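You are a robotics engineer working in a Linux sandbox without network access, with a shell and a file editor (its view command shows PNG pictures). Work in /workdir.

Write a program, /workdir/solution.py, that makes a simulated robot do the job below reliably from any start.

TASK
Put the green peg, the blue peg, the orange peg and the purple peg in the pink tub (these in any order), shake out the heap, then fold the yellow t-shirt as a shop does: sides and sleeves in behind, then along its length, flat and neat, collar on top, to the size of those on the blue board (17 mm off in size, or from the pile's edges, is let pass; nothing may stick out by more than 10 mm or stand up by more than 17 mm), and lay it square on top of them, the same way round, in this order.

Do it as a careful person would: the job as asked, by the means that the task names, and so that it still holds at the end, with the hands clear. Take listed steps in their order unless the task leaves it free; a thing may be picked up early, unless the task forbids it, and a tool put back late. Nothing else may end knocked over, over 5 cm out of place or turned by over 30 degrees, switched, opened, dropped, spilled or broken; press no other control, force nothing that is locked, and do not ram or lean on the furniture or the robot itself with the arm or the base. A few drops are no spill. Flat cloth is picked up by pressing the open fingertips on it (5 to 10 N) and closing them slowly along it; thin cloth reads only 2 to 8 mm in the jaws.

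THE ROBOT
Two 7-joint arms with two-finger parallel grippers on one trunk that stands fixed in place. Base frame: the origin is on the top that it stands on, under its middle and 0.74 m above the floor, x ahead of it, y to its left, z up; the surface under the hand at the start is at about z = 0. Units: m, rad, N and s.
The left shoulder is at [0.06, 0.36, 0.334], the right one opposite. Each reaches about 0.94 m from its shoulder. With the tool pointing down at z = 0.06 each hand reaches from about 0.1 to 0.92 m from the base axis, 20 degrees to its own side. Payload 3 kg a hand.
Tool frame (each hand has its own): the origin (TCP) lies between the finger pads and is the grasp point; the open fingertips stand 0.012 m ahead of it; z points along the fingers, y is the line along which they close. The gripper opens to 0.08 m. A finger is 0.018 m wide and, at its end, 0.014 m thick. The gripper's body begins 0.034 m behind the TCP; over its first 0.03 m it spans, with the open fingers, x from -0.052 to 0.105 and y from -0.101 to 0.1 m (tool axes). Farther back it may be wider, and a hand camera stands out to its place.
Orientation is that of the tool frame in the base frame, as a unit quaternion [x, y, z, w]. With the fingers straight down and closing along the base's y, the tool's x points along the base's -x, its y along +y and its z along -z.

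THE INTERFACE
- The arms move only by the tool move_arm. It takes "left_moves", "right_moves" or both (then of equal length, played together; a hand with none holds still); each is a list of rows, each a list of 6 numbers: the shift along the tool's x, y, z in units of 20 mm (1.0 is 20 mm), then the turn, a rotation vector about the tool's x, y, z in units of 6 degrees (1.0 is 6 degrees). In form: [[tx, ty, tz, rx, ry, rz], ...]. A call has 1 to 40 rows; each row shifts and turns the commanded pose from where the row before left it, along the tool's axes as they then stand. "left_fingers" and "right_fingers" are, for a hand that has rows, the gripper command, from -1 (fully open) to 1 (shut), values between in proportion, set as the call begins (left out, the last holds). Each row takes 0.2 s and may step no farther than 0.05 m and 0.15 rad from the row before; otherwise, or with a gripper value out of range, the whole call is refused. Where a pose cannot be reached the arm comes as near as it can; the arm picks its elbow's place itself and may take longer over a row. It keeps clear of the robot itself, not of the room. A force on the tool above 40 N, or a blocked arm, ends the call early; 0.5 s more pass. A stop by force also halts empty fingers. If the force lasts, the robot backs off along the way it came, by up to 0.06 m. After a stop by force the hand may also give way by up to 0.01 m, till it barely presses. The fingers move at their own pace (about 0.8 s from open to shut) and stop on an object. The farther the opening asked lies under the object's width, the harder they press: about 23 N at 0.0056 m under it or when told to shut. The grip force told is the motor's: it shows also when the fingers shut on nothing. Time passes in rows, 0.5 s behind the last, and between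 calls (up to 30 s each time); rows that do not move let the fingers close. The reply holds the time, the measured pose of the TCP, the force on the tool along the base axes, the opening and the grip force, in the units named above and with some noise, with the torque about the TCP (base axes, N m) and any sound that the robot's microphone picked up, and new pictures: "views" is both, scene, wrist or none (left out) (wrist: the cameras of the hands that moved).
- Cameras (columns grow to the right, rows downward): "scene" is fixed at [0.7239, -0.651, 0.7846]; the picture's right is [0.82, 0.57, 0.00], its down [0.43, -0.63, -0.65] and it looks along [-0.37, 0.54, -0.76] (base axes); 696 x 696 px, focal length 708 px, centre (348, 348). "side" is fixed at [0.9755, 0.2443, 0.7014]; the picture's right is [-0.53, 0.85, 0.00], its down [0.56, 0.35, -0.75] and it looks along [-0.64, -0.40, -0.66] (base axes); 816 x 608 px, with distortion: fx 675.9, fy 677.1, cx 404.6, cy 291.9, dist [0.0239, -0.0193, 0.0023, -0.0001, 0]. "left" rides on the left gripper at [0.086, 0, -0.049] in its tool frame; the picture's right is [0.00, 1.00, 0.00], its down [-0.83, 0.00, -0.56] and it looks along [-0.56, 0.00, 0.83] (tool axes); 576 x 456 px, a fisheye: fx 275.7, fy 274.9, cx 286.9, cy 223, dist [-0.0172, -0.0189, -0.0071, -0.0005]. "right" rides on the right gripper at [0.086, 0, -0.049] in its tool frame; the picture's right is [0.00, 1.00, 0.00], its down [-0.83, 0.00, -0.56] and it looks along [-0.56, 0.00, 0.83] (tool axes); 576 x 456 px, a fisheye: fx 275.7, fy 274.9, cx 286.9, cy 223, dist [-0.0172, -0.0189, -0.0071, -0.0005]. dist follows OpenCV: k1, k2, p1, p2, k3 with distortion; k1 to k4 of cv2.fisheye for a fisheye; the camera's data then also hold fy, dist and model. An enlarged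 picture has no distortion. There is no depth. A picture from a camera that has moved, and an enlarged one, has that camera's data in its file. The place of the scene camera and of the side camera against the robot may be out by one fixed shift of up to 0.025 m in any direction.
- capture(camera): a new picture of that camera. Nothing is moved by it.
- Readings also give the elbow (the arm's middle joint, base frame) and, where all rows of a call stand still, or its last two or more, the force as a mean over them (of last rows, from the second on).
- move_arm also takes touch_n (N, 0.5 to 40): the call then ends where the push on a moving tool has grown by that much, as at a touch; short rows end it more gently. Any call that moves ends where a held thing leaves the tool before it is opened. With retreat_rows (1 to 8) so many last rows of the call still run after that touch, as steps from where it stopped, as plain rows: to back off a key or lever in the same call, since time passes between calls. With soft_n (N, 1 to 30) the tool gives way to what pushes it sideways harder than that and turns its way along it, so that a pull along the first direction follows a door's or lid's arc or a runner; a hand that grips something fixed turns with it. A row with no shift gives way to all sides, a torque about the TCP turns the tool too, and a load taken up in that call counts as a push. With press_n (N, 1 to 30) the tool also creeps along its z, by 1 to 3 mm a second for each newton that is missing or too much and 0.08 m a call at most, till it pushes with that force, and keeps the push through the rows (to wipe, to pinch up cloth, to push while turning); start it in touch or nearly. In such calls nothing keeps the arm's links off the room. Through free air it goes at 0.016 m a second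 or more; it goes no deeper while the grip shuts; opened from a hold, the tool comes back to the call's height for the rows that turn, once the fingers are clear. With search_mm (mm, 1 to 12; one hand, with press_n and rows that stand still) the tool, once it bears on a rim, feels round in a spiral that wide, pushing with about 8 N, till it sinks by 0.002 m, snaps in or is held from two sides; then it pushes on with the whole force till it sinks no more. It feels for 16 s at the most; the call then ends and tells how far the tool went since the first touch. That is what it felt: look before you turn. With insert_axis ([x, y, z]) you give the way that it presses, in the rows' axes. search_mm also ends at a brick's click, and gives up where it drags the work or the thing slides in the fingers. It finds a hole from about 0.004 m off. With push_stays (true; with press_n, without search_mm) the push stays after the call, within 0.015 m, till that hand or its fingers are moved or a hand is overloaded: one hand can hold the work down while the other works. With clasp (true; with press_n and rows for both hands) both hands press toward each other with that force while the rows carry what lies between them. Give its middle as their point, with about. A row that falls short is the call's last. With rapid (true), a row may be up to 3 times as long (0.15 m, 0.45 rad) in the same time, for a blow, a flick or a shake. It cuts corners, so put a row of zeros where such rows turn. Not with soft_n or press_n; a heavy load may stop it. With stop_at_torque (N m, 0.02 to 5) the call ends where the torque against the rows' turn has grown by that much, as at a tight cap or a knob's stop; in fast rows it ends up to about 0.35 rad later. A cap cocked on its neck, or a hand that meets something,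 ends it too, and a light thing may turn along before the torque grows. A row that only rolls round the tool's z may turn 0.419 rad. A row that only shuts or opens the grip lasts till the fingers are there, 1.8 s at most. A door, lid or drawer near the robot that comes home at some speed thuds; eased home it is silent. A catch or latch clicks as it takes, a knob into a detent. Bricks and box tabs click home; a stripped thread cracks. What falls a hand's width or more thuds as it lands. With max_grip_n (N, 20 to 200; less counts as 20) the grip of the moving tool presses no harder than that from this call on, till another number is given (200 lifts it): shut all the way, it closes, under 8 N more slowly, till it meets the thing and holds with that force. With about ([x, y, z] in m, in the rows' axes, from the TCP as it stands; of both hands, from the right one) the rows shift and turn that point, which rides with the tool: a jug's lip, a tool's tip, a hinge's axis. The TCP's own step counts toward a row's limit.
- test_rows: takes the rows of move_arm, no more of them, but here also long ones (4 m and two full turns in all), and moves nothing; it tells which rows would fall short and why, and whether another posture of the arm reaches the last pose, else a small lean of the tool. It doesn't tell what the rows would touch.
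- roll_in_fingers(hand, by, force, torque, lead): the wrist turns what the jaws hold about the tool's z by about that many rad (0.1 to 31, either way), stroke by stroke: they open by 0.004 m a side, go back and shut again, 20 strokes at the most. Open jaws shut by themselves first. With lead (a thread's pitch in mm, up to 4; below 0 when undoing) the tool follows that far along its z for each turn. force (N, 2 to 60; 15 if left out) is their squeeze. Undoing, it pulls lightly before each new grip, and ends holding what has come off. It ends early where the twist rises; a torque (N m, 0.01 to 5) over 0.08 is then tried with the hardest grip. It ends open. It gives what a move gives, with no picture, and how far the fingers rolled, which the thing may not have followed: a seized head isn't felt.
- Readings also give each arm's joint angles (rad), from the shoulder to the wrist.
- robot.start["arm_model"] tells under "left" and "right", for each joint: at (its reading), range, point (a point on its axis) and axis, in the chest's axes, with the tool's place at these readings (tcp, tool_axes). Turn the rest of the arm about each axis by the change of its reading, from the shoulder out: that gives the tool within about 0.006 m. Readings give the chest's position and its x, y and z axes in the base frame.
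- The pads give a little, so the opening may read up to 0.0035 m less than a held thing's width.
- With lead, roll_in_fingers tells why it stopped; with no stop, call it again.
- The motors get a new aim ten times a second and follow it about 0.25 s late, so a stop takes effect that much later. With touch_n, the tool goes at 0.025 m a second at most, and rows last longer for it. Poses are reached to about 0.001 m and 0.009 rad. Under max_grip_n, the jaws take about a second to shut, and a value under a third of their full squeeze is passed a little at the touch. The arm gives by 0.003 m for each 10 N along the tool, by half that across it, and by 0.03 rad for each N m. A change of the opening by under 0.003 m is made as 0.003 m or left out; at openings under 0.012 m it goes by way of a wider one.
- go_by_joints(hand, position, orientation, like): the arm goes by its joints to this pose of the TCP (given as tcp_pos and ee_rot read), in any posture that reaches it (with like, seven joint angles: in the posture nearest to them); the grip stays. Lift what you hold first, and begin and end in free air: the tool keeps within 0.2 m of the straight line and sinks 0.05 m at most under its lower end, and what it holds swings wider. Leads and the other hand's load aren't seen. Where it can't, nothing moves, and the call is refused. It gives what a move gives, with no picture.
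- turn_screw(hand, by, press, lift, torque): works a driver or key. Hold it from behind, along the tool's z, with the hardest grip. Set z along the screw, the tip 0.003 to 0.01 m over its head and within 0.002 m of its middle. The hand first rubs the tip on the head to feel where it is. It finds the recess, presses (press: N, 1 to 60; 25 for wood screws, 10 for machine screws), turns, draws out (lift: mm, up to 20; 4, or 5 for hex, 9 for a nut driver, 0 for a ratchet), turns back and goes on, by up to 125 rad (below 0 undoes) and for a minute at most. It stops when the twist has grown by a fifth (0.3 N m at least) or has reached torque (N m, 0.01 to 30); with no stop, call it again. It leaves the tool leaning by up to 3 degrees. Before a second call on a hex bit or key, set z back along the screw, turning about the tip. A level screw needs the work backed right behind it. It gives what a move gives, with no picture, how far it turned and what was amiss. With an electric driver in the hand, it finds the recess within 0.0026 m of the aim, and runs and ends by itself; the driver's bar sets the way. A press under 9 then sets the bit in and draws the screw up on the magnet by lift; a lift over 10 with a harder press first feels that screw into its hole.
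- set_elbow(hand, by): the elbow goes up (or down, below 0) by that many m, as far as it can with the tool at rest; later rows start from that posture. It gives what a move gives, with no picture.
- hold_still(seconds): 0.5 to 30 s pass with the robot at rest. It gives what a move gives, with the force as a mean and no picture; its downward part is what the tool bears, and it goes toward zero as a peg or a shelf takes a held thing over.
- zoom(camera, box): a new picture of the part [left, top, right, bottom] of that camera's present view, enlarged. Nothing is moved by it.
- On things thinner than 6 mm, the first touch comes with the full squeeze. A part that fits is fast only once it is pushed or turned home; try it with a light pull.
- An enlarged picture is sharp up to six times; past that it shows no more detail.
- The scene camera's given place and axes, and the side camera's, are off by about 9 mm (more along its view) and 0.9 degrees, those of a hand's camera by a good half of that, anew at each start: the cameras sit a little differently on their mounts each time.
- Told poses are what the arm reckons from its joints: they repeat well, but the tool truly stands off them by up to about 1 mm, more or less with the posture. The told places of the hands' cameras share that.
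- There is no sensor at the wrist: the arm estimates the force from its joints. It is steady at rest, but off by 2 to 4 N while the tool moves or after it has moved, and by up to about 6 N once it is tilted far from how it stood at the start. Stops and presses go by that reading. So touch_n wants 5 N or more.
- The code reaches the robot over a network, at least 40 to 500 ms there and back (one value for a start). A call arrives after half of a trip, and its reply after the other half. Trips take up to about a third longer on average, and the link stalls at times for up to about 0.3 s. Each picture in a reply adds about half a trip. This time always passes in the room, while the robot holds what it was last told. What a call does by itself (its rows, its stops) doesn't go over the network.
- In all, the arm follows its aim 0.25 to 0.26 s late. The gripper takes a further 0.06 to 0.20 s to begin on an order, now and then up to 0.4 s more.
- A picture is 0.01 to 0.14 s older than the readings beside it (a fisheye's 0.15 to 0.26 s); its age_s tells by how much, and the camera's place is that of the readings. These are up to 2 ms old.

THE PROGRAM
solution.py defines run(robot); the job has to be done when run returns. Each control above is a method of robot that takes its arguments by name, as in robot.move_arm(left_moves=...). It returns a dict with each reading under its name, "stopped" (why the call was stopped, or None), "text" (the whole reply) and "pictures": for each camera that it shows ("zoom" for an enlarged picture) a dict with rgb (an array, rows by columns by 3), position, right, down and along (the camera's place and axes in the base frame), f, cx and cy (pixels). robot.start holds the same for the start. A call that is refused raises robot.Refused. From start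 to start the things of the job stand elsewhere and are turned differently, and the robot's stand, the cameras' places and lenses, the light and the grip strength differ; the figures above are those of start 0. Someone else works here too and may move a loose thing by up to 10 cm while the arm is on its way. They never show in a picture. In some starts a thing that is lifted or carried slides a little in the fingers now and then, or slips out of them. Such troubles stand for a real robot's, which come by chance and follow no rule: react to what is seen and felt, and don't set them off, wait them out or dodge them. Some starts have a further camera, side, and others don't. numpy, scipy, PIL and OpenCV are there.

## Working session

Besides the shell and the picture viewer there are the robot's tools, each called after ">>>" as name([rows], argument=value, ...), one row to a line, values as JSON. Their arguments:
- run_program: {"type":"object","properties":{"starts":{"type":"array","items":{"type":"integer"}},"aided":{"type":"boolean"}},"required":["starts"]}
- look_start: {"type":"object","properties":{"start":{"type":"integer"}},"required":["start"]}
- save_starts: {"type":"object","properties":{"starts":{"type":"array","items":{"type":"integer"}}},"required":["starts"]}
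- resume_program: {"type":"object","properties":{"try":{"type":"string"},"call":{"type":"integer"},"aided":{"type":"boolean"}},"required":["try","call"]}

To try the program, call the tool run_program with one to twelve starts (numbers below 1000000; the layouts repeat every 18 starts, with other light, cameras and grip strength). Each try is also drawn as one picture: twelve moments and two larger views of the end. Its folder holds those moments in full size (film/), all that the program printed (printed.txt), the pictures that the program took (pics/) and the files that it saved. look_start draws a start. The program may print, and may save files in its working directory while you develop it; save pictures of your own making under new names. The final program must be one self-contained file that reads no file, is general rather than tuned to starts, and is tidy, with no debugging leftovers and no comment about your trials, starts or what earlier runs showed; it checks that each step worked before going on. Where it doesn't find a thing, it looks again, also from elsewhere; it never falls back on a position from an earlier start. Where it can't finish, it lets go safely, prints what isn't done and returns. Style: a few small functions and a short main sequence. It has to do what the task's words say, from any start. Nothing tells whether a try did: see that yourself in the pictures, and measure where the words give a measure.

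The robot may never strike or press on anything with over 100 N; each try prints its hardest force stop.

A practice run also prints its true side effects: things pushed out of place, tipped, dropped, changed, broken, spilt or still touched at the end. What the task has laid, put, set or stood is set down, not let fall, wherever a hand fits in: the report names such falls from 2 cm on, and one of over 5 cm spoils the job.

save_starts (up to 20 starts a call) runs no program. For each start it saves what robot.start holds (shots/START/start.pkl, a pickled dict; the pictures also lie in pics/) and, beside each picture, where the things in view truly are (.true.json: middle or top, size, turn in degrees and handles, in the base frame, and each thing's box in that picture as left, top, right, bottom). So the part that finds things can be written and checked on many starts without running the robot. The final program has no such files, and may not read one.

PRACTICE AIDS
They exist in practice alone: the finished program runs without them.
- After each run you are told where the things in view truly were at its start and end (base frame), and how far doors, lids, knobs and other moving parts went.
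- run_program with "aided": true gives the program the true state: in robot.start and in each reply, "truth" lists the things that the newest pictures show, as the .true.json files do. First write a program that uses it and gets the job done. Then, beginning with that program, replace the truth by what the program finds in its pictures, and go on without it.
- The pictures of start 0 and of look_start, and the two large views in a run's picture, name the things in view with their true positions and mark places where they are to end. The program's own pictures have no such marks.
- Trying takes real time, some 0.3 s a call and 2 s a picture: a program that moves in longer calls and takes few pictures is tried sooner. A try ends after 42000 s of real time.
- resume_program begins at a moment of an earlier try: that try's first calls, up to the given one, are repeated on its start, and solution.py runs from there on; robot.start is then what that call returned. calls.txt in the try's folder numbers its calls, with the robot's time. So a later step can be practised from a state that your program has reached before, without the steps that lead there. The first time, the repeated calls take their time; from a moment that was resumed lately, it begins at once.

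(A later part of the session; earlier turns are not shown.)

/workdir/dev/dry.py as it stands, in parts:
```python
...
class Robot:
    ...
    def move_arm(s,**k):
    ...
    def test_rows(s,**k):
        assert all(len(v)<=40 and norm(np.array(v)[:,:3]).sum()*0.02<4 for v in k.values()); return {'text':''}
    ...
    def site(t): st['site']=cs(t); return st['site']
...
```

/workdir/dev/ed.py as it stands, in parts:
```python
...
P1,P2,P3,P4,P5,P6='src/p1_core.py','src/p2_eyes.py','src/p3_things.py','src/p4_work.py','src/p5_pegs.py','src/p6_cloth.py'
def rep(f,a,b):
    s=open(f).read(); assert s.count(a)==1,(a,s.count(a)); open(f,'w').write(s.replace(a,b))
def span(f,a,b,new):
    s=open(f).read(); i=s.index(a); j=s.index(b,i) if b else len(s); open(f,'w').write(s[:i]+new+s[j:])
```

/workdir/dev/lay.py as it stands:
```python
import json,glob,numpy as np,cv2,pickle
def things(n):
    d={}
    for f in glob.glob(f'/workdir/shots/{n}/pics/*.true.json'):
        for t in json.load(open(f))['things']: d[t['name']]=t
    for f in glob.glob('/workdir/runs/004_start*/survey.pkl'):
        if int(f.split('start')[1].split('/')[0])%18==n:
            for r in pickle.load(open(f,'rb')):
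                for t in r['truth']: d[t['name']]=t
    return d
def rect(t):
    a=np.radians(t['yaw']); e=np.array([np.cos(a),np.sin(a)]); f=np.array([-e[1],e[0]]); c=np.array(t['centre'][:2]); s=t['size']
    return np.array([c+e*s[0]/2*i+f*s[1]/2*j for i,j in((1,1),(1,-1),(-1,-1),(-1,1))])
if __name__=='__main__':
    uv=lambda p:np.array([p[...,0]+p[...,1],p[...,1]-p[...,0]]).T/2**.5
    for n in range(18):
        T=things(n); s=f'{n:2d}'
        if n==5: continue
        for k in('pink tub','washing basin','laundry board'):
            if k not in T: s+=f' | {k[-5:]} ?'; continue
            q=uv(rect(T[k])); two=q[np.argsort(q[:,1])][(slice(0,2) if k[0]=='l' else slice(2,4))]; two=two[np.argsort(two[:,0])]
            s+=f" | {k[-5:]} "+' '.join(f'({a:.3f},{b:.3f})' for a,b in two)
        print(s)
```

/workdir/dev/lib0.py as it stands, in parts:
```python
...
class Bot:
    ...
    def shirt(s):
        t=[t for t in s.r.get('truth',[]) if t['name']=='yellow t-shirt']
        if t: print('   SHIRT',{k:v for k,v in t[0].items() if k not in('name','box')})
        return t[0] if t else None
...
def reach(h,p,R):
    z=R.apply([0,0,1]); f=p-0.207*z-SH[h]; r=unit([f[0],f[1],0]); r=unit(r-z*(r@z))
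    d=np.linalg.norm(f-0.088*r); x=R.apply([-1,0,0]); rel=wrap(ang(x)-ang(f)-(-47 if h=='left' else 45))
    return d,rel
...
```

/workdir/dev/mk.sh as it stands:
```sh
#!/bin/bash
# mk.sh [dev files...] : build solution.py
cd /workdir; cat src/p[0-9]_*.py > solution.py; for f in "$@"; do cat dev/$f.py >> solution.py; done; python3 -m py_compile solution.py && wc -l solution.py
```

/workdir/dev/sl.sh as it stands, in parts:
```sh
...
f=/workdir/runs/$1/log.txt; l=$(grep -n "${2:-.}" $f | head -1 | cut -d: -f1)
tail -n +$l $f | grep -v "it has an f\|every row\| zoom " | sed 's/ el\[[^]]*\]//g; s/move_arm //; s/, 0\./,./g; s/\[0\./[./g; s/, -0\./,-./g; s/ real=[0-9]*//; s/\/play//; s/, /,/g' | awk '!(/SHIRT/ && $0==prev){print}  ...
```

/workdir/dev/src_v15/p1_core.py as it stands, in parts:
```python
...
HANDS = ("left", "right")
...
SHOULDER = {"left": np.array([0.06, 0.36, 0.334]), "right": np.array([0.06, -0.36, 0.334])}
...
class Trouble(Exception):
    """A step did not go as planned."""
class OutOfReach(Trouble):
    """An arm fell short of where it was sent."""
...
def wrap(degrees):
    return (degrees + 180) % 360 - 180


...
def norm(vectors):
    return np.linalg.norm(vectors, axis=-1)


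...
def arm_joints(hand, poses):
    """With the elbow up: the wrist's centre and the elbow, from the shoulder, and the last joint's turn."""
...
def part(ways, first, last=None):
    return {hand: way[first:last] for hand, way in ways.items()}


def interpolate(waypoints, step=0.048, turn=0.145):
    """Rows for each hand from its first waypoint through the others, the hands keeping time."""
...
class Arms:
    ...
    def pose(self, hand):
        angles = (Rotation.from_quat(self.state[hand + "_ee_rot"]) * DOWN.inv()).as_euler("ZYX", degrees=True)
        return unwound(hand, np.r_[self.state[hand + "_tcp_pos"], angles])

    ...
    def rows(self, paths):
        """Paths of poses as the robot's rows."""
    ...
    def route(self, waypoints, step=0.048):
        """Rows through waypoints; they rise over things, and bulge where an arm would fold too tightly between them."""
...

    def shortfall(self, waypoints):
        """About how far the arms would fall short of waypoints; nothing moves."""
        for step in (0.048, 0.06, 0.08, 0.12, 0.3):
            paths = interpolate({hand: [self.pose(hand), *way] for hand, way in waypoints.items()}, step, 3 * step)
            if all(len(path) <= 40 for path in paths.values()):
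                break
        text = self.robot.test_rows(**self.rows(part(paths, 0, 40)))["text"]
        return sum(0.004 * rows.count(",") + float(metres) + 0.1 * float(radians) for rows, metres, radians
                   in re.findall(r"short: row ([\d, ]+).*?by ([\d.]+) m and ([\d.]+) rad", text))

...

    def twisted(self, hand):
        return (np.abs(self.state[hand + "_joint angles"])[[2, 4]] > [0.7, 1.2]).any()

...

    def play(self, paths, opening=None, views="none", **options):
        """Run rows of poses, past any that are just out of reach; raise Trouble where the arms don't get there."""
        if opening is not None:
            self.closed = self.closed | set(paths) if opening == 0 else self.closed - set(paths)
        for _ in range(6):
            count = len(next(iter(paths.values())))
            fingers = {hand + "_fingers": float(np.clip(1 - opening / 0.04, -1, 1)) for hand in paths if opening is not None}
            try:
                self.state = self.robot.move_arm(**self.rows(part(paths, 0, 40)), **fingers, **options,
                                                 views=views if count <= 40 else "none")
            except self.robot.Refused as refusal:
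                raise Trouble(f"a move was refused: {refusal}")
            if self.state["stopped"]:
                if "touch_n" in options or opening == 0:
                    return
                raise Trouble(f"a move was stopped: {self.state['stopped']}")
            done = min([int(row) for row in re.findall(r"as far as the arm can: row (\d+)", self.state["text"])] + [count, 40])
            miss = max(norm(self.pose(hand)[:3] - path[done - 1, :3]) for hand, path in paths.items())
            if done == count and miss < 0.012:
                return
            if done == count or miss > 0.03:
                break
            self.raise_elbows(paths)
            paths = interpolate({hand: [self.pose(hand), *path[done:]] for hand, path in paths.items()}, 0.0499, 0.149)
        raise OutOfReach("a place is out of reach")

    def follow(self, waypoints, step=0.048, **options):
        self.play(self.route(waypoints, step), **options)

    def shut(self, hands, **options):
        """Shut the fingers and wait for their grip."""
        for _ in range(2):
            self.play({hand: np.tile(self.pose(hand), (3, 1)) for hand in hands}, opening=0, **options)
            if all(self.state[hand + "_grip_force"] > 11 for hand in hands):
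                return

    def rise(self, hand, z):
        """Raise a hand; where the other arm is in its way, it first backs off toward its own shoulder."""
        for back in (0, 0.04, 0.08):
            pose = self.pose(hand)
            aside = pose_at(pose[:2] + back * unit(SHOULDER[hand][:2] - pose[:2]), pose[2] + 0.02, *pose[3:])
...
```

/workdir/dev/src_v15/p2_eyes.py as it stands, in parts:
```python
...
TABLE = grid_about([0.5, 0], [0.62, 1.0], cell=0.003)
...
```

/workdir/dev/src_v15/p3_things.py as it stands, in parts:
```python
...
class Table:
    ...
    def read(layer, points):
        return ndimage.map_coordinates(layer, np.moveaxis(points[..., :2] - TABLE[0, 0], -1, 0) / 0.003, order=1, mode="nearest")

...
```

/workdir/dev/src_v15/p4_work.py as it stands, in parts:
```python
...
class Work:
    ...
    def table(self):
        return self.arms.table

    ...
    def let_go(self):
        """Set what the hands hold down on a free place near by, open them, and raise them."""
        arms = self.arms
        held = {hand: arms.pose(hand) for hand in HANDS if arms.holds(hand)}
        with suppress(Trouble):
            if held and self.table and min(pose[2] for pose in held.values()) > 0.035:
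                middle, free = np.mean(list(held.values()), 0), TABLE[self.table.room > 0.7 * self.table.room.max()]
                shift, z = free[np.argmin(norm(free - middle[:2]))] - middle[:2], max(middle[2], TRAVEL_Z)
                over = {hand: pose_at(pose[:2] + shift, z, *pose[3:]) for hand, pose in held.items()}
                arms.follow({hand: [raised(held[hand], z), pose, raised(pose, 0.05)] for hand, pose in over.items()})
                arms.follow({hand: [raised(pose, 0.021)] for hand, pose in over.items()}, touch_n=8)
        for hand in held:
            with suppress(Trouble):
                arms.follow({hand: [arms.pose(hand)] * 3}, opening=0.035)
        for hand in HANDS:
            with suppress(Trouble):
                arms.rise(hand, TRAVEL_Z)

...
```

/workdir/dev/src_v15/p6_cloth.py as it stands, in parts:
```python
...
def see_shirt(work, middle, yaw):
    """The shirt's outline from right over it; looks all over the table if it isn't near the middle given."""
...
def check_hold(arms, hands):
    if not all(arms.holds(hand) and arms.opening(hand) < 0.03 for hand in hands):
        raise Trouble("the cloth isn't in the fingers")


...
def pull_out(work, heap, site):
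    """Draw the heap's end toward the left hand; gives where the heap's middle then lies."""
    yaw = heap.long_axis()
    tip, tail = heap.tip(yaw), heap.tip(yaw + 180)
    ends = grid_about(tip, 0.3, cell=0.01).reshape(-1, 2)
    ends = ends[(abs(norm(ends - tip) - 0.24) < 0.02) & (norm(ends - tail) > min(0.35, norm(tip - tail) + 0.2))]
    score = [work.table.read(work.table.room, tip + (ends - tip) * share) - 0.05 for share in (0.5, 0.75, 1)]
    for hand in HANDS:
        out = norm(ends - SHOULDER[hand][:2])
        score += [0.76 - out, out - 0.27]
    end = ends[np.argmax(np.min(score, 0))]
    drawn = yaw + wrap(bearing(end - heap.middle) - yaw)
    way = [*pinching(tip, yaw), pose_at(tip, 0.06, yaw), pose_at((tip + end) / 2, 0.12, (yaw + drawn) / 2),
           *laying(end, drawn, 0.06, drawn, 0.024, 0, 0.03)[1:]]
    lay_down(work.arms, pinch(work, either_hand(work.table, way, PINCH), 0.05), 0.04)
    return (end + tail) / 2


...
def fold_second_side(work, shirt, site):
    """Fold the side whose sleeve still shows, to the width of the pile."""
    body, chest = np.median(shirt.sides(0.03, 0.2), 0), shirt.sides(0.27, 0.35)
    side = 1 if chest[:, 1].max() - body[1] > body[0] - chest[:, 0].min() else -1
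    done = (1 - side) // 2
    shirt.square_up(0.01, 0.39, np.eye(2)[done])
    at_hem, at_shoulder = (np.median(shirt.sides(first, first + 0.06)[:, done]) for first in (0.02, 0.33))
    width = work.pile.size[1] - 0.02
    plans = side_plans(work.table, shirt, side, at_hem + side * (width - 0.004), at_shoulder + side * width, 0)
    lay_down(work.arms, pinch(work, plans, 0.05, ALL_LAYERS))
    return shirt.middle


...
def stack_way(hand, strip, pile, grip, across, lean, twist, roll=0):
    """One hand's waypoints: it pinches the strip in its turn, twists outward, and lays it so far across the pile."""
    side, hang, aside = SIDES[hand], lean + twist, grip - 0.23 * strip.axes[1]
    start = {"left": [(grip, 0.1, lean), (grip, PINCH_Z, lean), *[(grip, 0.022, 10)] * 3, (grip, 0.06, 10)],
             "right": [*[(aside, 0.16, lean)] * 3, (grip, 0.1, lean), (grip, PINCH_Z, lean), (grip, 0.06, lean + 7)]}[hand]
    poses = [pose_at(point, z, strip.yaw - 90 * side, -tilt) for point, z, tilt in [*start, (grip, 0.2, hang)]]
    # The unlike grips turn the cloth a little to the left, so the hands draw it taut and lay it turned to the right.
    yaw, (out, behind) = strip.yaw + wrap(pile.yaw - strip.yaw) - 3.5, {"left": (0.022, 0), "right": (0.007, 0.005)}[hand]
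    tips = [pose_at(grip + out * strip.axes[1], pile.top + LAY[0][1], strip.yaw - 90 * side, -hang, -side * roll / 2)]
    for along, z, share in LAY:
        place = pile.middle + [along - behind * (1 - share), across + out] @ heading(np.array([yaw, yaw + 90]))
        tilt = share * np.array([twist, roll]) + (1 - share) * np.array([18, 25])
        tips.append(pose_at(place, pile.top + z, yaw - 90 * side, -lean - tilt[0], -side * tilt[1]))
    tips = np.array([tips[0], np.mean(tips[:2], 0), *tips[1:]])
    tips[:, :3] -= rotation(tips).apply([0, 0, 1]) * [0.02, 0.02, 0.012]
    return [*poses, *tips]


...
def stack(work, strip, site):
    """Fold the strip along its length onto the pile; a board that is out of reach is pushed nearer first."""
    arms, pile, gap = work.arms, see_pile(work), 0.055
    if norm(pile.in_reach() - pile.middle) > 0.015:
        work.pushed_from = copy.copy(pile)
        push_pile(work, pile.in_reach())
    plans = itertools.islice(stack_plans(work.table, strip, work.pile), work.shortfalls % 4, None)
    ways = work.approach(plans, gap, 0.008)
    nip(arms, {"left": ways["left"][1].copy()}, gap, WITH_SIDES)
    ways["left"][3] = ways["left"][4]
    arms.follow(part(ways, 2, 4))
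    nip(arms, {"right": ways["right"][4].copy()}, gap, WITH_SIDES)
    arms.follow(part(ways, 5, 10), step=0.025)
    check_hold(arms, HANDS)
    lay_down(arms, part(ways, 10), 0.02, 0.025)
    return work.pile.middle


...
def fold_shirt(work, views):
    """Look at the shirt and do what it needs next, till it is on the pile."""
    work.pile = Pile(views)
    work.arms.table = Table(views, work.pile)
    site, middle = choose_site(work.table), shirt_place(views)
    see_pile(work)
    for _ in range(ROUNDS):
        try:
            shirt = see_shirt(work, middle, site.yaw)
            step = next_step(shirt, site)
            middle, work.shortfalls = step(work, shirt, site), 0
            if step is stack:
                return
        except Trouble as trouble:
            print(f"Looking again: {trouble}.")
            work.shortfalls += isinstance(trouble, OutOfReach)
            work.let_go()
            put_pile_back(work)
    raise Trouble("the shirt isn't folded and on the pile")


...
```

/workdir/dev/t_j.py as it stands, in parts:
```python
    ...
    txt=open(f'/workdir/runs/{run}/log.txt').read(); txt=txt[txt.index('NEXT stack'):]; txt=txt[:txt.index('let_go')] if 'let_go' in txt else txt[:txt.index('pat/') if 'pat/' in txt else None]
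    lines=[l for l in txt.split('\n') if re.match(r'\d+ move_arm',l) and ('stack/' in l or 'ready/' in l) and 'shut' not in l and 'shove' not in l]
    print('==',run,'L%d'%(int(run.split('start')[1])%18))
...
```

View /workdir/dev/v/a.jpg

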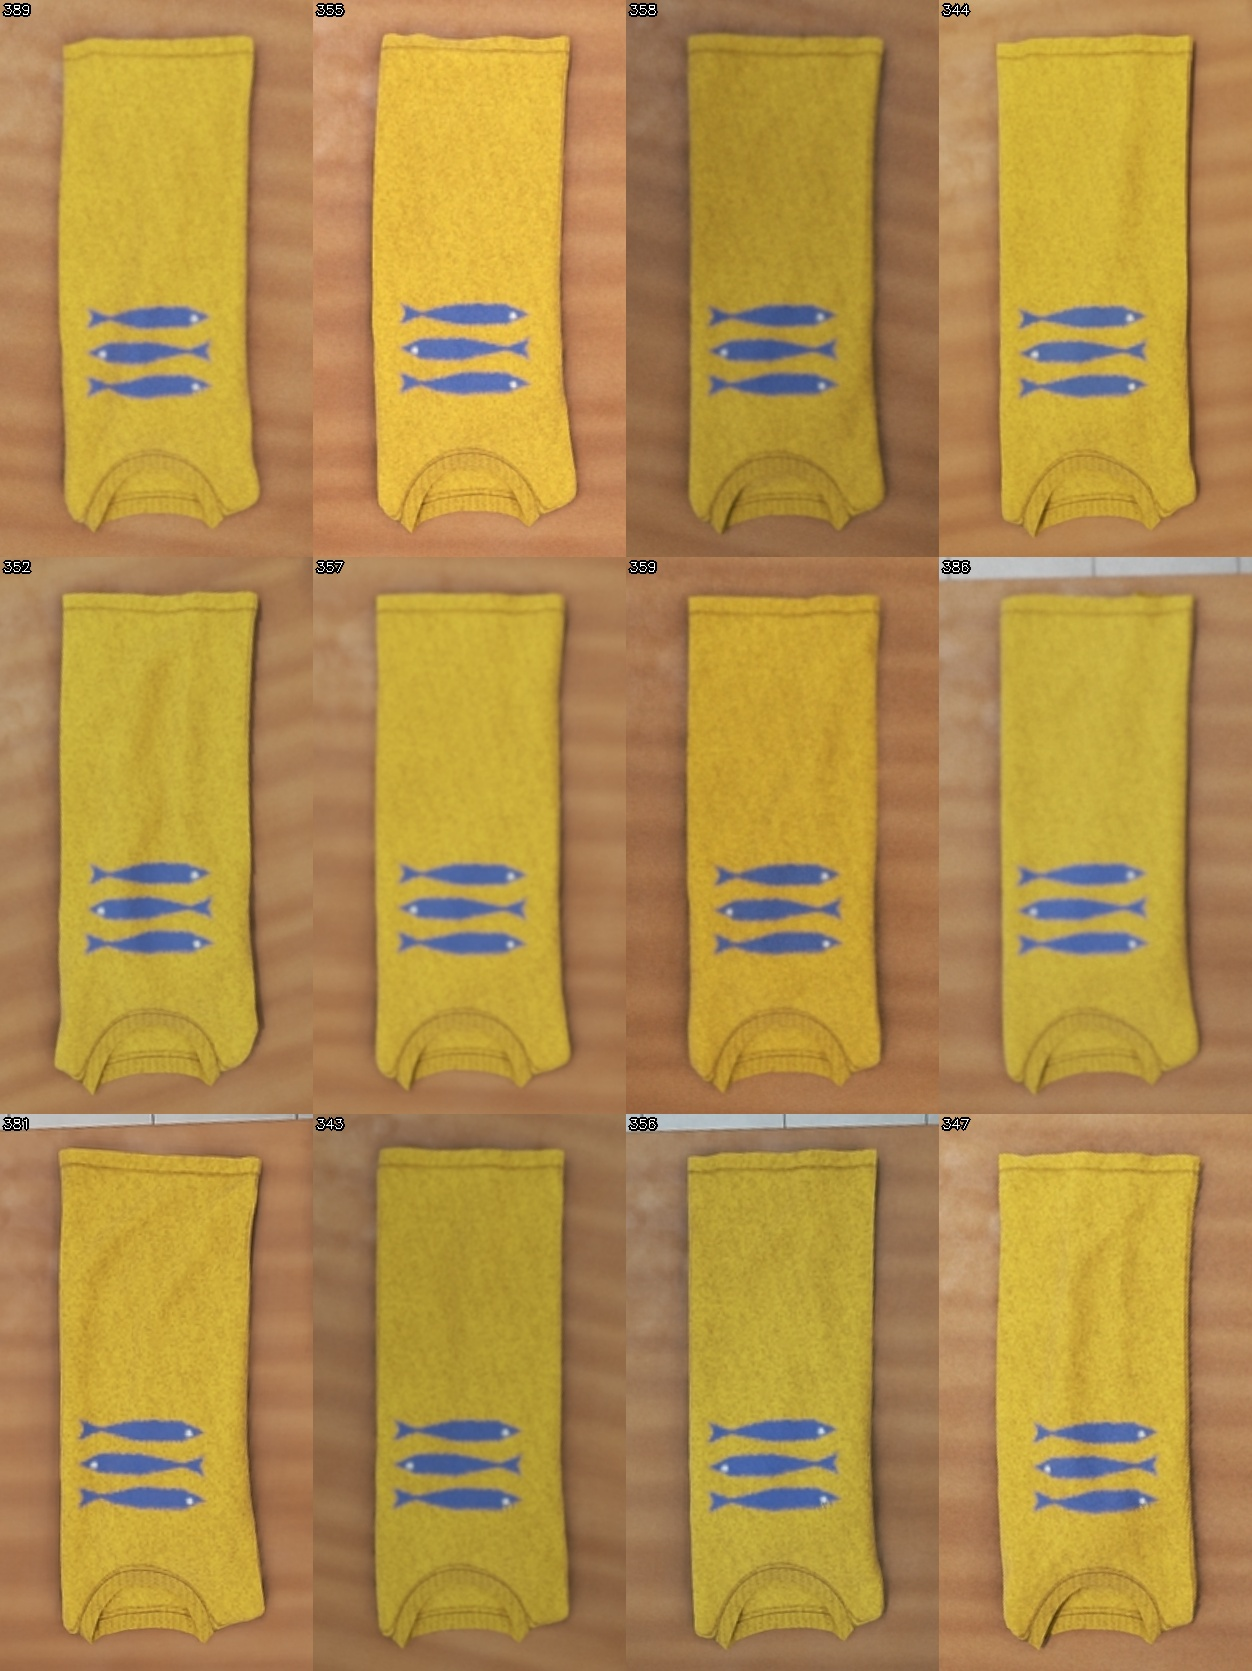

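```bash
cd /workdir/runs; grep -h -A1 "set_elbow" 03[1345]_start*/log.txt | grep -v "^--" | cut -c1-260 | head -20; grep -c set_elbow 03[1345]_start*/log.txt | grep -v ":0"; cd ..; cat dev/ed.py; cat src/p5_pegs.py
```

```text
118 set_elbow plan_logged/approach/ready/raise_elbows t=333.0 real=1453 
       ['left hand out of reach, approached as far as the arm can: row 1']
97 set_elbow plan_logged/approach/ready/raise_elbows t=295.1 real=1075 
       ['left hand out of reach, approached as far as the arm can: row 1']
108 set_elbow lay_down/follow/play/raise_elbows t=326.6 real=1452 
       ['left hand out of reach, approached as far as the arm can: row 1']
112 set_elbow go/travel/play/raise_elbows t=340.9 real=1545 
       ['left hand out of reach, approached as far as the arm can: row 1']
113 set_elbow go/travel/play/raise_elbows t=342.1 real=1546 
       ['right hand out of reach, approached as far as the arm can: row 1']
115 set_elbow go/travel/play/raise_elbows t=344.6 real=1548 
       ['right hand out of reach, approached as far as the arm can: row 1']
117 set_elbow go/travel/play/raise_elbows t=347.2 real=1550 
       ['right hand out of reach, approached as far as the arm can: row 1']
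119 set_elbow go/travel/play/raise_elbows t=349.6 real=1552 
       ['right hand out of reach, approached as far as the arm can: row 1']
121 set_elbow go/travel/play/raise_elbows t=352.3 real=1555 
       ['right hand out of reach, approached as far as the arm can: row 1']
123 set_elbow go/travel/play/raise_elbows t=354.7 real=1557 
       ['right hand out of reach, approached as far as the arm can: row 1']
031_start311/log.txt:1
031_start317/log.txt:9
031_start319/log.txt:6
031_start322/log.txt:6
031_start323/log.txt:1
033_start325/log.txt:1
033_start327/log.txt:1
033_start328/log.txt:1
033_start332/log.txt:2
033_start335/log.txt:1
033_start341/log.txt:1
034_start345/log.txt:1
034_start346/log.txt:1
034_start350/log.txt:1
034_start351/log.txt:1
034_start353/log.txt:1
034_start363/log.txt:1
034_start368/log.txt:1
034_start369/log.txt:2
035_start356/log.txt:41
035_start381/log.txt:1
035_start386/log.txt:4
import os; os.chdir('/workdir')
def sub(f,a,b,c=1):
    s=open(f).read(); assert a in s,(f,a); open(f,'w').write(s.replace(a,b,c))
def between(f,a,b,new):
    s=open(f).read(); i=s.index(a); j=s.index(b,i) if b else len(s); open(f,'w').write(s[:i]+new+s[j:])
P1,P2,P3,P4,P5,P6='src/p1_core.py','src/p2_eyes.py','src/p3_things.py','src/p4_work.py','src/p5_pegs.py','src/p6_cloth.py'
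def rep(f,a,b):
    s=open(f).read(); assert s.count(a)==1,(a,s.count(a)); open(f,'w').write(s.replace(a,b))
def span(f,a,b,new):
    s=open(f).read(); i=s.index(a); j=s.index(b,i) if b else len(s); open(f,'w').write(s[:i]+new+s[j:])


# ---------------------------------------------------------------- the pegs

PEGS = ("green", "blue", "orange", "purple")


def sightings_of(views, colour):
    """The sightings (view, middle, bearing) of a peg at the place that most views agree on."""
    found = [(view, *peg) for view in views for peg in pegs_in(view, colour, TABLE)]
    groups = [[other for other in found if norm(other[1] - one[1]) < 0.03] for one in reversed(found)]
    return max(groups, key=len, default=[])


def loose_pegs(views):
    """Middle and bearing of each peg on the table, from the nearest view."""
    seen = {colour: sightings_of(views, colour) for colour in PEGS}
    return {colour: min(found, key=lambda s: norm(s[0].mount()[0][:2] - s[1]))[1:] for colour, found in seen.items() if found}


def peg_way(work, peg, tub, slot):
    """The hand that does it best, and its way: over the peg, at it, up, high over the tub, and just over it."""
    (middle, along), (centre, side) = peg, tub
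    across = side + 45 + 90 * (slot // 2)
    place, plans = centre + heading(across) * (0.016, -0.016)[slot % 2], []
    for yaw in sorted(along + (across - 90 - along) % 180 - np.array([0, 180]), key=lambda yaw: abs(yaw - along)):
        way = [pose_at(middle, z, along) for z in (0.09, 0.018, 0.11)] + [pose_at(place, z, yaw) for z in (0.26, 0.078)]
        plans += either_hand(work.table, way, {0: (2, 0.04, 0.05), 1: (2, 0.04, 0.1), 4: (2, 0.04, 0.2)})
        if plans[0].cost < 0.5:
            break
    (hand, way), = min(plans, key=lambda plan: round(plan.cost)).ways.items()
    way[1, 2] += 0.025 * abs(np.sin(np.radians(way[1, 5])))
    return hand, way


def close_look(view, colour, peg):
    """Where a peg lies in a view from close by; glare may leave only its shape to go by."""
    found = pegs_in(view, colour, grid_about(peg[0], 0.17))
    if not found and not np.nanmean(view.shows(grid_about(peg[0], [0.028, 0.006], peg[1]), PEG_Z, "table")) < 0.5:
        raise Trouble(f"the {colour} peg has gone from its place")
    return found[0] if found else peg


def take_peg(work, colour, peg, tub, slot):
    """Look at a peg from close by and pick it up; gives the hand and its way."""
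    arms = work.arms
    for _ in range(3):
        hand, way = peg_way(work, peg, tub, slot)
        work.go({hand: way[0]}, opening=0.04, views="wrist")
        seen = close_look(work.eyes.view(arms.state, hand), colour, peg)
        shift, turn, peg = seen[0] - peg[0], near(seen[1], peg[1]) - peg[1], seen
        if norm(shift) < 0.012 and abs(turn) < 15:
            break
    else:
        raise Trouble(f"the {colour} peg doesn't lie still")
    way[:3] += [*shift, 0, turn, 0, 0]
    arms.follow({hand: [way[0], raised(way[1], 0.04)]})
    arms.follow({hand: [way[1]]}, touch_n=10)
    if arms.pose(hand)[2] > way[1, 2] + 0.006:
        raise Trouble(f"something is in the way of the {colour} peg")
    arms.shut([hand])
    if not 0.012 < arms.opening(hand) < 0.024:
        raise Trouble(f"the {colour} peg isn't in the fingers")
    return hand, way


def tub_under(work, hand, way, tub):
    """Follow a way to over the tub and look at it, from higher up if it isn't there."""
    for lead in (way, [raised(way[-1], 0.45)]):
        work.arms.follow({hand: [*lead, lead[-1]]}, views="wrist")
        seen = find_tub([work.eyes.view(work.arms.state, hand)], grid_about(tub[0], 0.25))
        if seen:
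            return seen[0], tub[1] + wrap(4 * (seen[1] - tub[1])) / 4
    raise Trouble("the tub has gone from its place")


def put_peg(work, colour, peg, tub, slot):
    """Move one peg into the tub; gives where the tub was seen."""
    arms = work.arms
    hand, way = take_peg(work, colour, peg, tub, slot)
    seen = tub_under(work, hand, way[2:4], tub)
    over = way[4] + [*(seen[0] - tub[0]), 0, seen[1] - tub[1], 0, 0]
    work.table.add(inside(TABLE, seen[0], 0.12, seen[1]), 0.057)
    arms.follow({hand: [raised(over, 0.12), over]})
    if arms.opening(hand) < 0.012:
        raise Trouble(f"the {colour} peg has slipped out")
    arms.play(interpolate({hand: [arms.pose(hand), raised(over, (0.03, 0.042)[slot // 2])]}), touch_n=8)
    if arms.pose(hand)[2] > 0.06:
        raise Trouble("the tub has gone from its place")
    arms.play(interpolate({hand: [arms.pose(hand)] * 5 + [raised(over, 0.12)]}), opening=arms.opening(hand) + 0.008)
    return seen


def put_pegs_away(work):
    """Put the pegs in the tub; gives the last views of the table, and the pegs that are not in."""
    views = work.survey(SURVEY)
    work.eyes.calibrate([(view, colour, middle) for colour in PEGS for view, middle, _ in sightings_of(views, colour)])
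    placed, loose, order = set(), loose_pegs(views), list(PEGS)
    for _ in range(7):
        work.arms.table, tub = Table(views), find_tub(views)
        for colour in [colour for colour in order if colour in loose and tub]:
            try:
                tub = put_peg(work, colour, loose[colour], tub, len(placed))
                placed.add(colour)
            except Trouble as trouble:
                print(f"Looking again: {trouble}.")
                order.sort(key=colour.__eq__)
                work.let_go()
                break
        views = work.survey(SURVEY[2::-1] if len(placed) == len(PEGS) else SURVEY[::-1])
        loose = loose_pegs(views)
        placed -= set(loose)
        if not loose and tub:
            break
    return views, [colour for colour in PEGS if colour not in placed]
```

```bash
cd /workdir/runs; for r in 035_start386 033_start332 034_start369 033_start325 034_start345 035_start381; do echo == $r; grep -B2 -A3 "set_elbow" $r/log.txt | grep -v "SHIRT\|PLAN\|^--\|      left \[\|      right \[" | sed 's/ real=[0-9]*//; s/, /,/g; s/move_arm //; s/F\[[^]]*\] g[0-9. ]*//g' | cut -c1-270 | head -14; done
```

```text
== 035_start386
   NEXT fold_second_side yaw 44.8 len 0.450 middle [ 0.396 -0.096] front True Site(hem=array([0.545,0.081]),yaw=45,middle=array([ 0.38943651,-0.07456349]))
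87 ready/go/travel/play t=249.7  | l22 [0.5758,0.0143,0.0988] [-136,0,0] el[-0.2,0.8,0.8,1.9,-0.8,0.8,-1.3] | r22 [0.2969,-0.2559,0.099] [44,16,5] el[0.6,-0.2,-0.2,3.0,-0.1,0.6,-0.3]
88 set_elbow plan_logged/approach/ready/raise_elbows t=251.2 
       ['left hand out of reach,approached as far as the arm can: row 1']
89 test_rows plan_logged/approach/ready/shortfall t=None 
       ['every row is in reach']
116 look/go/travel/play t=333.3  | l15 [0.2995,0.6601,0.3197] [0,0,0] el[0.0,-0.7,-0.8,2.6,-0.6,1.2,-0.4] | r15 [0.2113,0.2133,0.2368] [85,10,0] el[0.9,0.4,0.5,1.9,-0.2,1.1,-0.0]
       ['right hand out of reach,approached as far as the arm can: row 7 (row 7: the arm would meet the other arm; short by 0.01 m and 0.07 rad)']
117 set_elbow go/travel/play/raise_elbows t=334.4 
       ['left hand out of reach,approached as far as the arm can: row 1']
118 look/go/travel/play t=335.2  | l9 [0.2995,0.6602,0.3197] [0,0,0] el[0.0,-0.7,-0.8,2.6,-0.6,1.2,-0.4] | r9 [0.2112,0.2134,0.2366] [86,10,0] el[0.9,0.4,0.5,1.9,-0.2,1.1,-0.0]
       ['right hand out of reach,approached as far as the arm can: row 1 (row 1: the arm would meet the other arm; short by 0.013 m and 0.087 rad)']
119 set_elbow go/travel/play/raise_elbows t=336.2 
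       ['left hand out of reach,approached as far as the arm can: row 1']
== 033_start332
119 look/go/travel/play t=332.9  | l15 [0.3006,0.6605,0.3203] [0,0,0] el[0.0,-0.7,-0.8,2.6,-0.6,1.2,-0.4] | r15 [0.208,0.2143,0.2349] [86,10,0] el[1.0,0.3,0.4,1.9,-0.2,1.1,-0.1]
       ['right hand out of reach,approached as far as the arm can: row 7 (row 7: the arm would meet the other arm; short by 0.012 m and 0.07 rad)']
120 set_elbow go/travel/play/raise_elbows t=333.9 
       ['left hand out of reach,approached as far as the arm can: row 1']
121 look/go/travel/play t=334.6  | l9 [0.3004,0.6605,0.3204] [0,0,0] el[0.1,-0.8,-0.9,2.6,-0.6,1.2,-0.4] | r9 [0.2079,0.2142,0.2354] [86,9,0] el[1.0,0.3,0.4,1.9,-0.2,1.1,-0.1]
       ['right hand out of reach,approached as far as the arm can: row 1 (row 1: the arm would meet the other arm; short by 0.013 m and 0.087 rad)']
122 set_elbow go/travel/play/raise_elbows t=335.6 
       ['left hand out of reach,approached as far as the arm can: row 1']
123 look/go/travel/play t=337.9  | l9 [0.3,0.6598,0.3193] [0,0,0] el[0.1,-0.8,-0.9,2.6,-0.6,1.2,-0.4] | r9 [0.2308,0.2195,0.3432] [48,22,0] el[1.0,0.4,0.3,1.4,0.0,1.6,0.5]
124 zoom faults/look_saved/look t=None 
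== 034_start369
       ['left hand out of reach,approached as far as the arm can: row 2 (row 2: the arm would meet the other arm; short by 0.021 m and 0.017 rad)']
145 set_elbow go/travel/play/raise_elbows t=416.9 
       ['left hand out of reach,approached as far as the arm can: row 1']
146 look/go/travel/play t=422.1  | l22 [0.3015,0.6601,0.3204] [0,0,0] el[0.2,-0.9,-1.0,2.5,-0.7,1.3,-0.3] | r22 [0.4808,0.0144,0.4221] [41,22,0] el[1.7,0.8,-1.5,1.4,0.7,2.0,-0.5]
       ['left hand out of reach,approached as far as the arm can: row 2 (row 2: the arm would meet the other arm; short by 0.021 m and 0.017 rad)']
174 set_elbow go/travel/play/raise_elbows t=493.7 
       ['left hand out of reach,approached as far as the arm can: row 1']
175 look/go/travel/play t=498.9  | l22 [0.2986,0.6602,0.3199] [0,0,0] el[0.2,-0.9,-0.9,2.5,-0.7,1.3,-0.3] | r22 [0.4826,0.0139,0.422] [42,22,0] el[1.7,0.8,-1.5,1.4,0.7,2.0,-0.5]
== 033_start325
   PILE [0.2083 0.2182] [0.228 0.188] 61.4 TRUE None
95 ready/go/travel/play t=298.5  | l26 [0.3567,-0.024,0.0996] [-40,34,0] el[0.0,0.8,0.9,2.0,-0.4,1.3,0.5] | r26 [0.542,-0.1747,0.1594] [140,-32,0] el[-0.1,0.4,0.4,2.1,0.4,1.1,-2.4]
96 set_elbow plan_logged/approach/ready/raise_elbows t=300.3 
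       ['left hand out of reach,approached as far as the arm can: row 1']
97 test_rows plan_logged/approach/ready/shortfall t=None 
       ['every row is in reach']
== 034_start345
109 ready/go/travel/play t=356.1  | l15 [0.2995,0.6601,0.3198] [0,0,0] el[-0.7,-0.5,-0.2,2.6,-0.1,1.0,-0.8] | r15 [0.193,0.0919,0.1509] [117,0,0] el[-0.4,-0.6,1.8,2.4,0.9,0.8,-1.4]
110 set_elbow plan_logged/approach/ready/raise_elbows t=357.8 
       ['right hand out of reach,approached as far as the arm can: row 1']
111 test_rows plan_logged/approach/ready/shortfall t=None 
       ['right hand would fall short: row 14,32 (row 14: the arm would meet the other arm; short by 0.014 m and 0.017 rad; no clear posture reaches the last pose from here; it does with the tool turned by [0.087,0.244,0.0] rad about the base axes)']
== 035_start381
108 stack/lay_down/follow/play t=340.2  | l10 [0.2606,0.2473,0.1728] [-64,15,-29] el[-0.0,-0.4,0.5,2.9,0.4,1.2,-1.0] | r10 [0.3,0.1477,0.1718] [112,-55,19] el[-1.2,-0.7,2.0,2.2,1.7,1.6,-2.2]
109 ready/go/travel/play t=347.1  | l15 [0.3003,0.6597,0.3184] [0,0,0] el[-0.8,-0.5,-0.1,2.6,-0.0,1.0,-0.9] | r15 [0.1919,0.0929,0.1492] [117,0,0] el[-0.4,-0.6,1.8,2.4,0.9,0.8,-1.4]
110 set_elbow plan_logged/approach/ready/raise_elbows t=348.9 
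       ['right hand out of reach,approached as far as the arm can: row 1']
111 test_rows plan_logged/approach/ready/shortfall t=None 
       ['right hand would fall short: row 14,32 (row 14: the arm would meet the other arm; short by 0.006 m and 0.0 rad; no clear posture reaches the last pose from here; it does with the tool turned by [0.087,0.244,0.0] rad about the base axes)']
```

```bash
cd /workdir; cat > /tmp/e.py <<'E'
from ed import *
span(P1,'    def shortfall(self, waypoints):','    def twisted(','''    def shortfall(self, waypoints, steps=(0.048, 0.06, 0.08, 0.12, 0.3)):
        """About how far the arms would fall short of waypoints; nothing moves."""
        for step in steps:
            paths = interpolate({hand: [self.pose(hand), *way] for hand, way in waypoints.items()}, step, max(3 * step, 0.145))
            if all(len(path) <= 40 for path in paths.values()):
                break
        text = self.robot.test_rows(**self.rows(part(paths, 0, 40)))["text"]
        return sum(0.004 * rows.count(",") + float(metres) + 0.1 * float(radians) for rows, metres, radians
                   in re.findall(r"short: row ([\\d, ]+).*?by ([\\d.]+) m and ([\\d.]+) rad", text))

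    def raise_elbows(self, hands, allowed=0.035):
        for hand in hands:
            sag = SHOULDER[hand][2] + arm_joints(hand, self.pose(hand)[None])[1][0, 2] - self.state[hand + "_elbow"][2]
            if sag > allowed:
                self.state = self.robot.set_elbow(hand=hand, by=float(sag + 0.02))

''')
span(P1,'    def play(self, paths','    def shut(','''    def play(self, paths, opening=None, views="none", **options):
        """Run rows of poses, past any that are just out of reach; raise Trouble where the arms don't get there.

        With cloth in both hands a near miss is let pass, and a blocked arm gets one more try."""
        if opening is not None:
            self.closed = self.closed | set(paths) if opening == 0 else self.closed - set(paths)
        fingers = {hand + "_fingers": float(np.clip(1 - opening / 0.04, -1, 1)) for hand in paths if opening is not None}
        laden = all(map(self.holds, HANDS))
        for attempt in range(6):
            count = len(next(iter(paths.values())))
            try:
                self.state = self.robot.move_arm(**self.rows(part(paths, 0, 40)), **fingers, **options,
                                                 views=views if count <= 40 else "none")
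            except self.robot.Refused as refusal:
                raise Trouble(f"a move was refused: {refusal}")
            stopped = self.state["stopped"]
            if stopped and ("touch_n" in options or opening == 0):
                return
            if stopped and not (laden and attempt == 0 and "blocked" in stopped):
                raise Trouble(f"a move was stopped: {stopped}")
            done = min([count, 40, *map(int, re.findall(r"(?:the arm can:|stopped in) row (\\d+)", self.state["text"]))])
            miss = max(norm(self.pose(hand)[:3] - path[done - 1, :3]) for hand, path in paths.items())
            if done == count and miss < (0.03 if laden else 0.012):
                return
            if done == count or miss > (0.05 if laden else 0.03):
                break
            self.raise_elbows(paths)
            paths = interpolate({hand: [self.pose(hand), *path[done:]] for hand, path in paths.items()}, 0.0499, 0.149)
        raise OutOfReach("a place is out of reach")

    def follow(self, waypoints, step=0.048, **options):
        self.play(self.route(waypoints, step), **options)

    def carry(self, waypoints):
        """Follow waypoints slowly, or faster and with raised elbows if these would else drift out of reach."""
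        shortfalls = {}
        for step in (0.025, 0.026, 0.036, 0.048):
            shortfalls[step] = self.shortfall(waypoints, [step])
            if shortfalls[step] < 0.005:
                break
            if len(shortfalls) == 1:
                self.raise_elbows(waypoints, 0)
        self.follow(waypoints, min(shortfalls, key=lambda step: round(shortfalls[step], 2)))

''')
rep(P6,'''    arms.follow(part(ways, 5, 10), step=0.025)
    check_hold(arms, HANDS)
''','''    arms.follow(part(ways, 5, 7), step=0.025)
    arms.carry(part(ways, 7, 10))
    check_hold(arms, HANDS)
    arms.raise_elbows(HANDS, 0.12)
''')
rep(P6,"wrap(pile.yaw - strip.yaw) - 3.5,","wrap(pile.yaw - strip.yaw) - 4.5,")
rep(P6,"width = work.pile.size[1] - 0.02\n","width = work.pile.size[1] - 0.018\n")
rep(P6,'''            shirt = see_shirt(work, middle, site.yaw)
''','''            shirt = see_shirt(work, middle, site.yaw)
            if norm(shirt.middle - work.pile.middle) < 0.04:
                return
''')
rep(P6,'''    score = [work.table.read(work.table.room, tip + (ends - tip) * share) - 0.05 for share in (0.5, 0.75, 1)]
''','''    score = [norm(ends) - 0.2, *(work.table.read(work.table.room, tip + (ends - tip) * share) - 0.05 for share in (0.5, 0.75, 1))]
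''')
rep(P4,'''                middle, free = np.mean(list(held.values()), 0), TABLE[self.table.room > 0.7 * self.table.room.max()]
''','''                room = self.table.room * (norm(TABLE) > 0.35)
                middle, free = np.mean(list(held.values()), 0), TABLE[room > 0.7 * room.max()]
''')
E
PYTHONPATH=dev:$PYTHONPATH python3 /tmp/e.py && bash dev/mk.sh log; cat dev/dry.py | head -70; cat dev/use.py
```

```text
1447 solution.py
import use,time,traceback
K={}
from use import *
class Robot:
    class Refused(Exception): pass
    def __init__(s,start): s.start=s.r=dict(start); s.n=0; s.t=0
    def move_arm(s,**k):
        s.n+=1; r=s.r=dict(s.r); r['text']=''; r['stopped']='touch' if 'touch_n' in k else None; m=3 if k.get('rapid') else 1
        L=[len(k[h+'_moves']) for h in HANDS if h+'_moves' in k]; assert len(set(L))==1 and 1<=L[0]<=40,L
        for h in HANDS:
            p,R=np.array(r[h+'_tcp_pos']),Rotation.from_quat(r[h+'_ee_rot']); bad=None
            for i,row in enumerate(k.get(h+'_moves',[])[:(2 if 'touch_n' in k and len(L)==2 else 40)]):
                t,w=np.array(row[:3])*0.02,np.radians(np.array(row[3:])*6)
                assert norm(t)<=0.05*m and norm(w)<=0.15*m,('step',s.n,h,i,t,w)
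                p=p+R.apply(t); R=R*Rotation.from_rotvec(w); q=unwound(h,np.r_[p,(R*DOWN.inv()).as_euler('ZYX',degrees=True)])[None]
                mm=[reach_margin(h,q)[0]+0.008,body_margin(q)[0]+0.005,s.work.table.headroom(q)[0]+0.002]
                if min(mm)<0 and (bad is None or min(mm)<bad[0]): bad=(round(min(mm),3),['reach','body','head'][int(np.argmin(mm))],i,q[0].round(2).tolist())
            if bad: print('   !!',s.n,[f.name for f in traceback.extract_stack()][-5:-2],h,bad)
            r[h+'_tcp_pos']=p; r[h+'_ee_rot']=R.as_quat(); r[h+'_elbow']=[0,0,1]
            if h+'_fingers' in k: r[h+'_finger_gap']=max(0.004,0.04*(1-k[h+'_fingers'])); r[h+'_grip_force']=30*(k[h+'_fingers']==1)
        s.t+=0.2*L[0]+0.8; return r
    def test_rows(s,**k):
        assert all(len(v)<=40 and norm(np.array(v)[:,:3]).sum()*0.02<4 for v in k.values()); return {'text':''}
    def go_by_joints(s,**k): raise s.Refused()
    def zoom(s,**k): return {'pictures':{'zoom':s.r['pictures']['left']}}
def poly(P,origin,yaw):
    P=np.array(P); g=grid_about([0,0],0.5,0); m=np.zeros(g.shape[:2],'u1')
    cv2.fillPoly(m,[((P-g[0,0])/CELL)[:,::-1].round().astype('i4')],1); return origin+g[m>0]@heading(np.array([yaw,yaw+90]))
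sym=lambda H:H+[(a,-c) for a,c in H[::-1]]
half=[(0,.156),(-.26,.156),(-.27,.2),(-.33,.2),(-.39,.125),(-.446,.055)]; cut=[(0,.092),(-.42,.092),(-.446,.055)]
only=[int(a) for a in sys.argv[1:] if a.isdigit()]; verbose='v' in sys.argv
for a in sys.argv[1:]:
    if '=' in a: K[a.split('=')[0]]=eval(a.split('=')[1])
plan=Work.approach; look=Work.look; cs=choose_site; PileReal=Pile
for n,S,T in surveys():
    if only and n%18 not in only: continue
    rb=Robot(S[-1]); w=rb.work=Work(rb); V=[w.eyes.view(r,h) for r in S for h in HANDS]; st=dict(k=-1,t=time.time())
    def best_view(middle): g=grid_about(middle,0.15,0,0.01); return min(V,key=lambda v:np.isnan(v.shows(g,0,'table')).mean()*5+norm(v.mount()[0][:2]-middle))
    def lk(s,middle,*a): look(s,middle,*a); return best_view(middle)
    def site(t): st['site']=cs(t); return st['site']
    def see(work,middle,yaw):
        work.look(middle); k=st['k']=st['k']+1; hem,ax,_=st['site']; st['t']=time.time()
        if k==0: st['heap']=Outline(best_view(middle),middle,yaw); return st['heap']
        s=Outline.__new__(Outline); s.front_up=True; W=st['ways']
        if k==1:
            far=st['heap'].tip(st['heap'].long_axis()+180); L=norm(middle-far)+0.015
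            s.points=poly([(L,.02),(L,-.02),(0,-.1),(-L,-.03),(-L,.03),(0,.1)],middle,bearing(middle-far))
        elif k==2: s.points=poly(sym([(0,.154),(-.25,.156),(-.27,.2),(-.3,.2)]),hem-0.05*heading(ax)+0.03*heading(ax+90)*K.get('off',1),ax+11)
        elif k==3: s.points=poly(sym(half),hem,ax)
        elif k==6: s.points=poly(sym([(0,.088),(-.205,.092),(-.229,.055)]),middle+0.115*heading(ax),ax)
        else:
            d=W['left'][-2][:2]-W['left'][1][:2]
            if k==4: st['side']=np.sign(d@heading(ax+90)); st['shift']=d-0.04*unit(d)
            s.points=poly((cut+[(a,-c) for a,c in half[::-1]] if k==4 else sym(cut))*np.array([1,st['side']]),hem+st['shift'],ax)
        s.middle=s.points.mean(0); s.turn_to(yaw); return s
    def pl(s,plans,opening,*a):
        seen=[]
        def gen():
            for p in plans: seen.append(p); yield p
        W=st['ways']=plan(s,gen(),opening,*a); p=[p for p in seen if p.ways is W][0]; name=sys._getframe(2).f_code.co_name
        if verbose or p.lack>0.002 or 'stack' in (name,sys._getframe(1).f_code.co_name): print('  ',name,'#%d lack %.3f cost %.0f t %.1f'%(len(seen),p.lack,p.cost,time.time()-st['t']),{h[0]:[tuple((q[3:].round().astype(int)).tolist()) for q in (W[h] if verbose else W[h][[1,4,7]] if 'stack' in (name,sys._getframe(1).f_code.co_name) else W[h][1:2])] for h in W})
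        return W
    def pl2(s,plans,opening,pl=pl):
        W=pl(s,plans,opening); return W
    Work.look=lk; Work.approach=pl; use.see_shirt=see; use.choose_site=site; use.Pile=lambda views,before=None: before or PileReal(views)
    w.arms.table=Table(V); tub=find_tub(V)
    print(n%18,[(lambda r:(r[0][0],r[1][1,3:].round().tolist(),r[1][4,4:].round().tolist()))(peg_way(w,sightings_of(V,c)[0][1:],tub,i)) for i,c in enumerate(PEGS)] if 'p' in sys.argv else '')
    if 'p' in sys.argv: continue
    use.ROUNDS=6; use.faults=lambda w:[]
    try: fold_shirt(w,V); pat(w); put_pile_back(w)
import sys,glob,pickle,numpy as np,cv2
sys.path.insert(0,'/workdir/dev')
exec(''.join(open(f).read() for f in sorted(glob.glob('/workdir/src/p[0-9]_*.py'))))
from lay import things,rect
def save(n,im): cv2.imwrite(n,np.ascontiguousarray(im[...,::-1]))
def surveys():
    for f in sorted(glob.glob('/workdir/runs/010_start*/survey.pkl')):
        n=int(f.split('start')[1].split('/')[0]); S=pickle.load(open(f,'rb')); T={}
        for r in S:
            for t in r['truth']: T[t['name']]=t
        yield n,S,T
def ortho(view,grid,z): return np.nan_to_num(view.sample(view.picture['rgb'].astype('f4'),grid,z)).astype('u1')
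def label(im,t):
    im=np.ascontiguousarray(im); cv2.putText(im,str(t),(3,14),0,.45,(0,0,0),3); cv2.putText(im,str(t),(3,14),0,.45,(255,255,255),1); return im
def tile(ims,cols):
    H=max(i.shape[0] for i in ims); W=max(i.shape[1] for i in ims); ims=[np.pad(i,((0,H-i.shape[0]),(0,W-i.shape[1]),(0,0))) for i in ims]
    ims+= [ims[0]*0]*(-len(ims)%cols); return np.vstack([np.hstack(ims[i:i+cols]) for i in range(0,len(ims),cols)])
```

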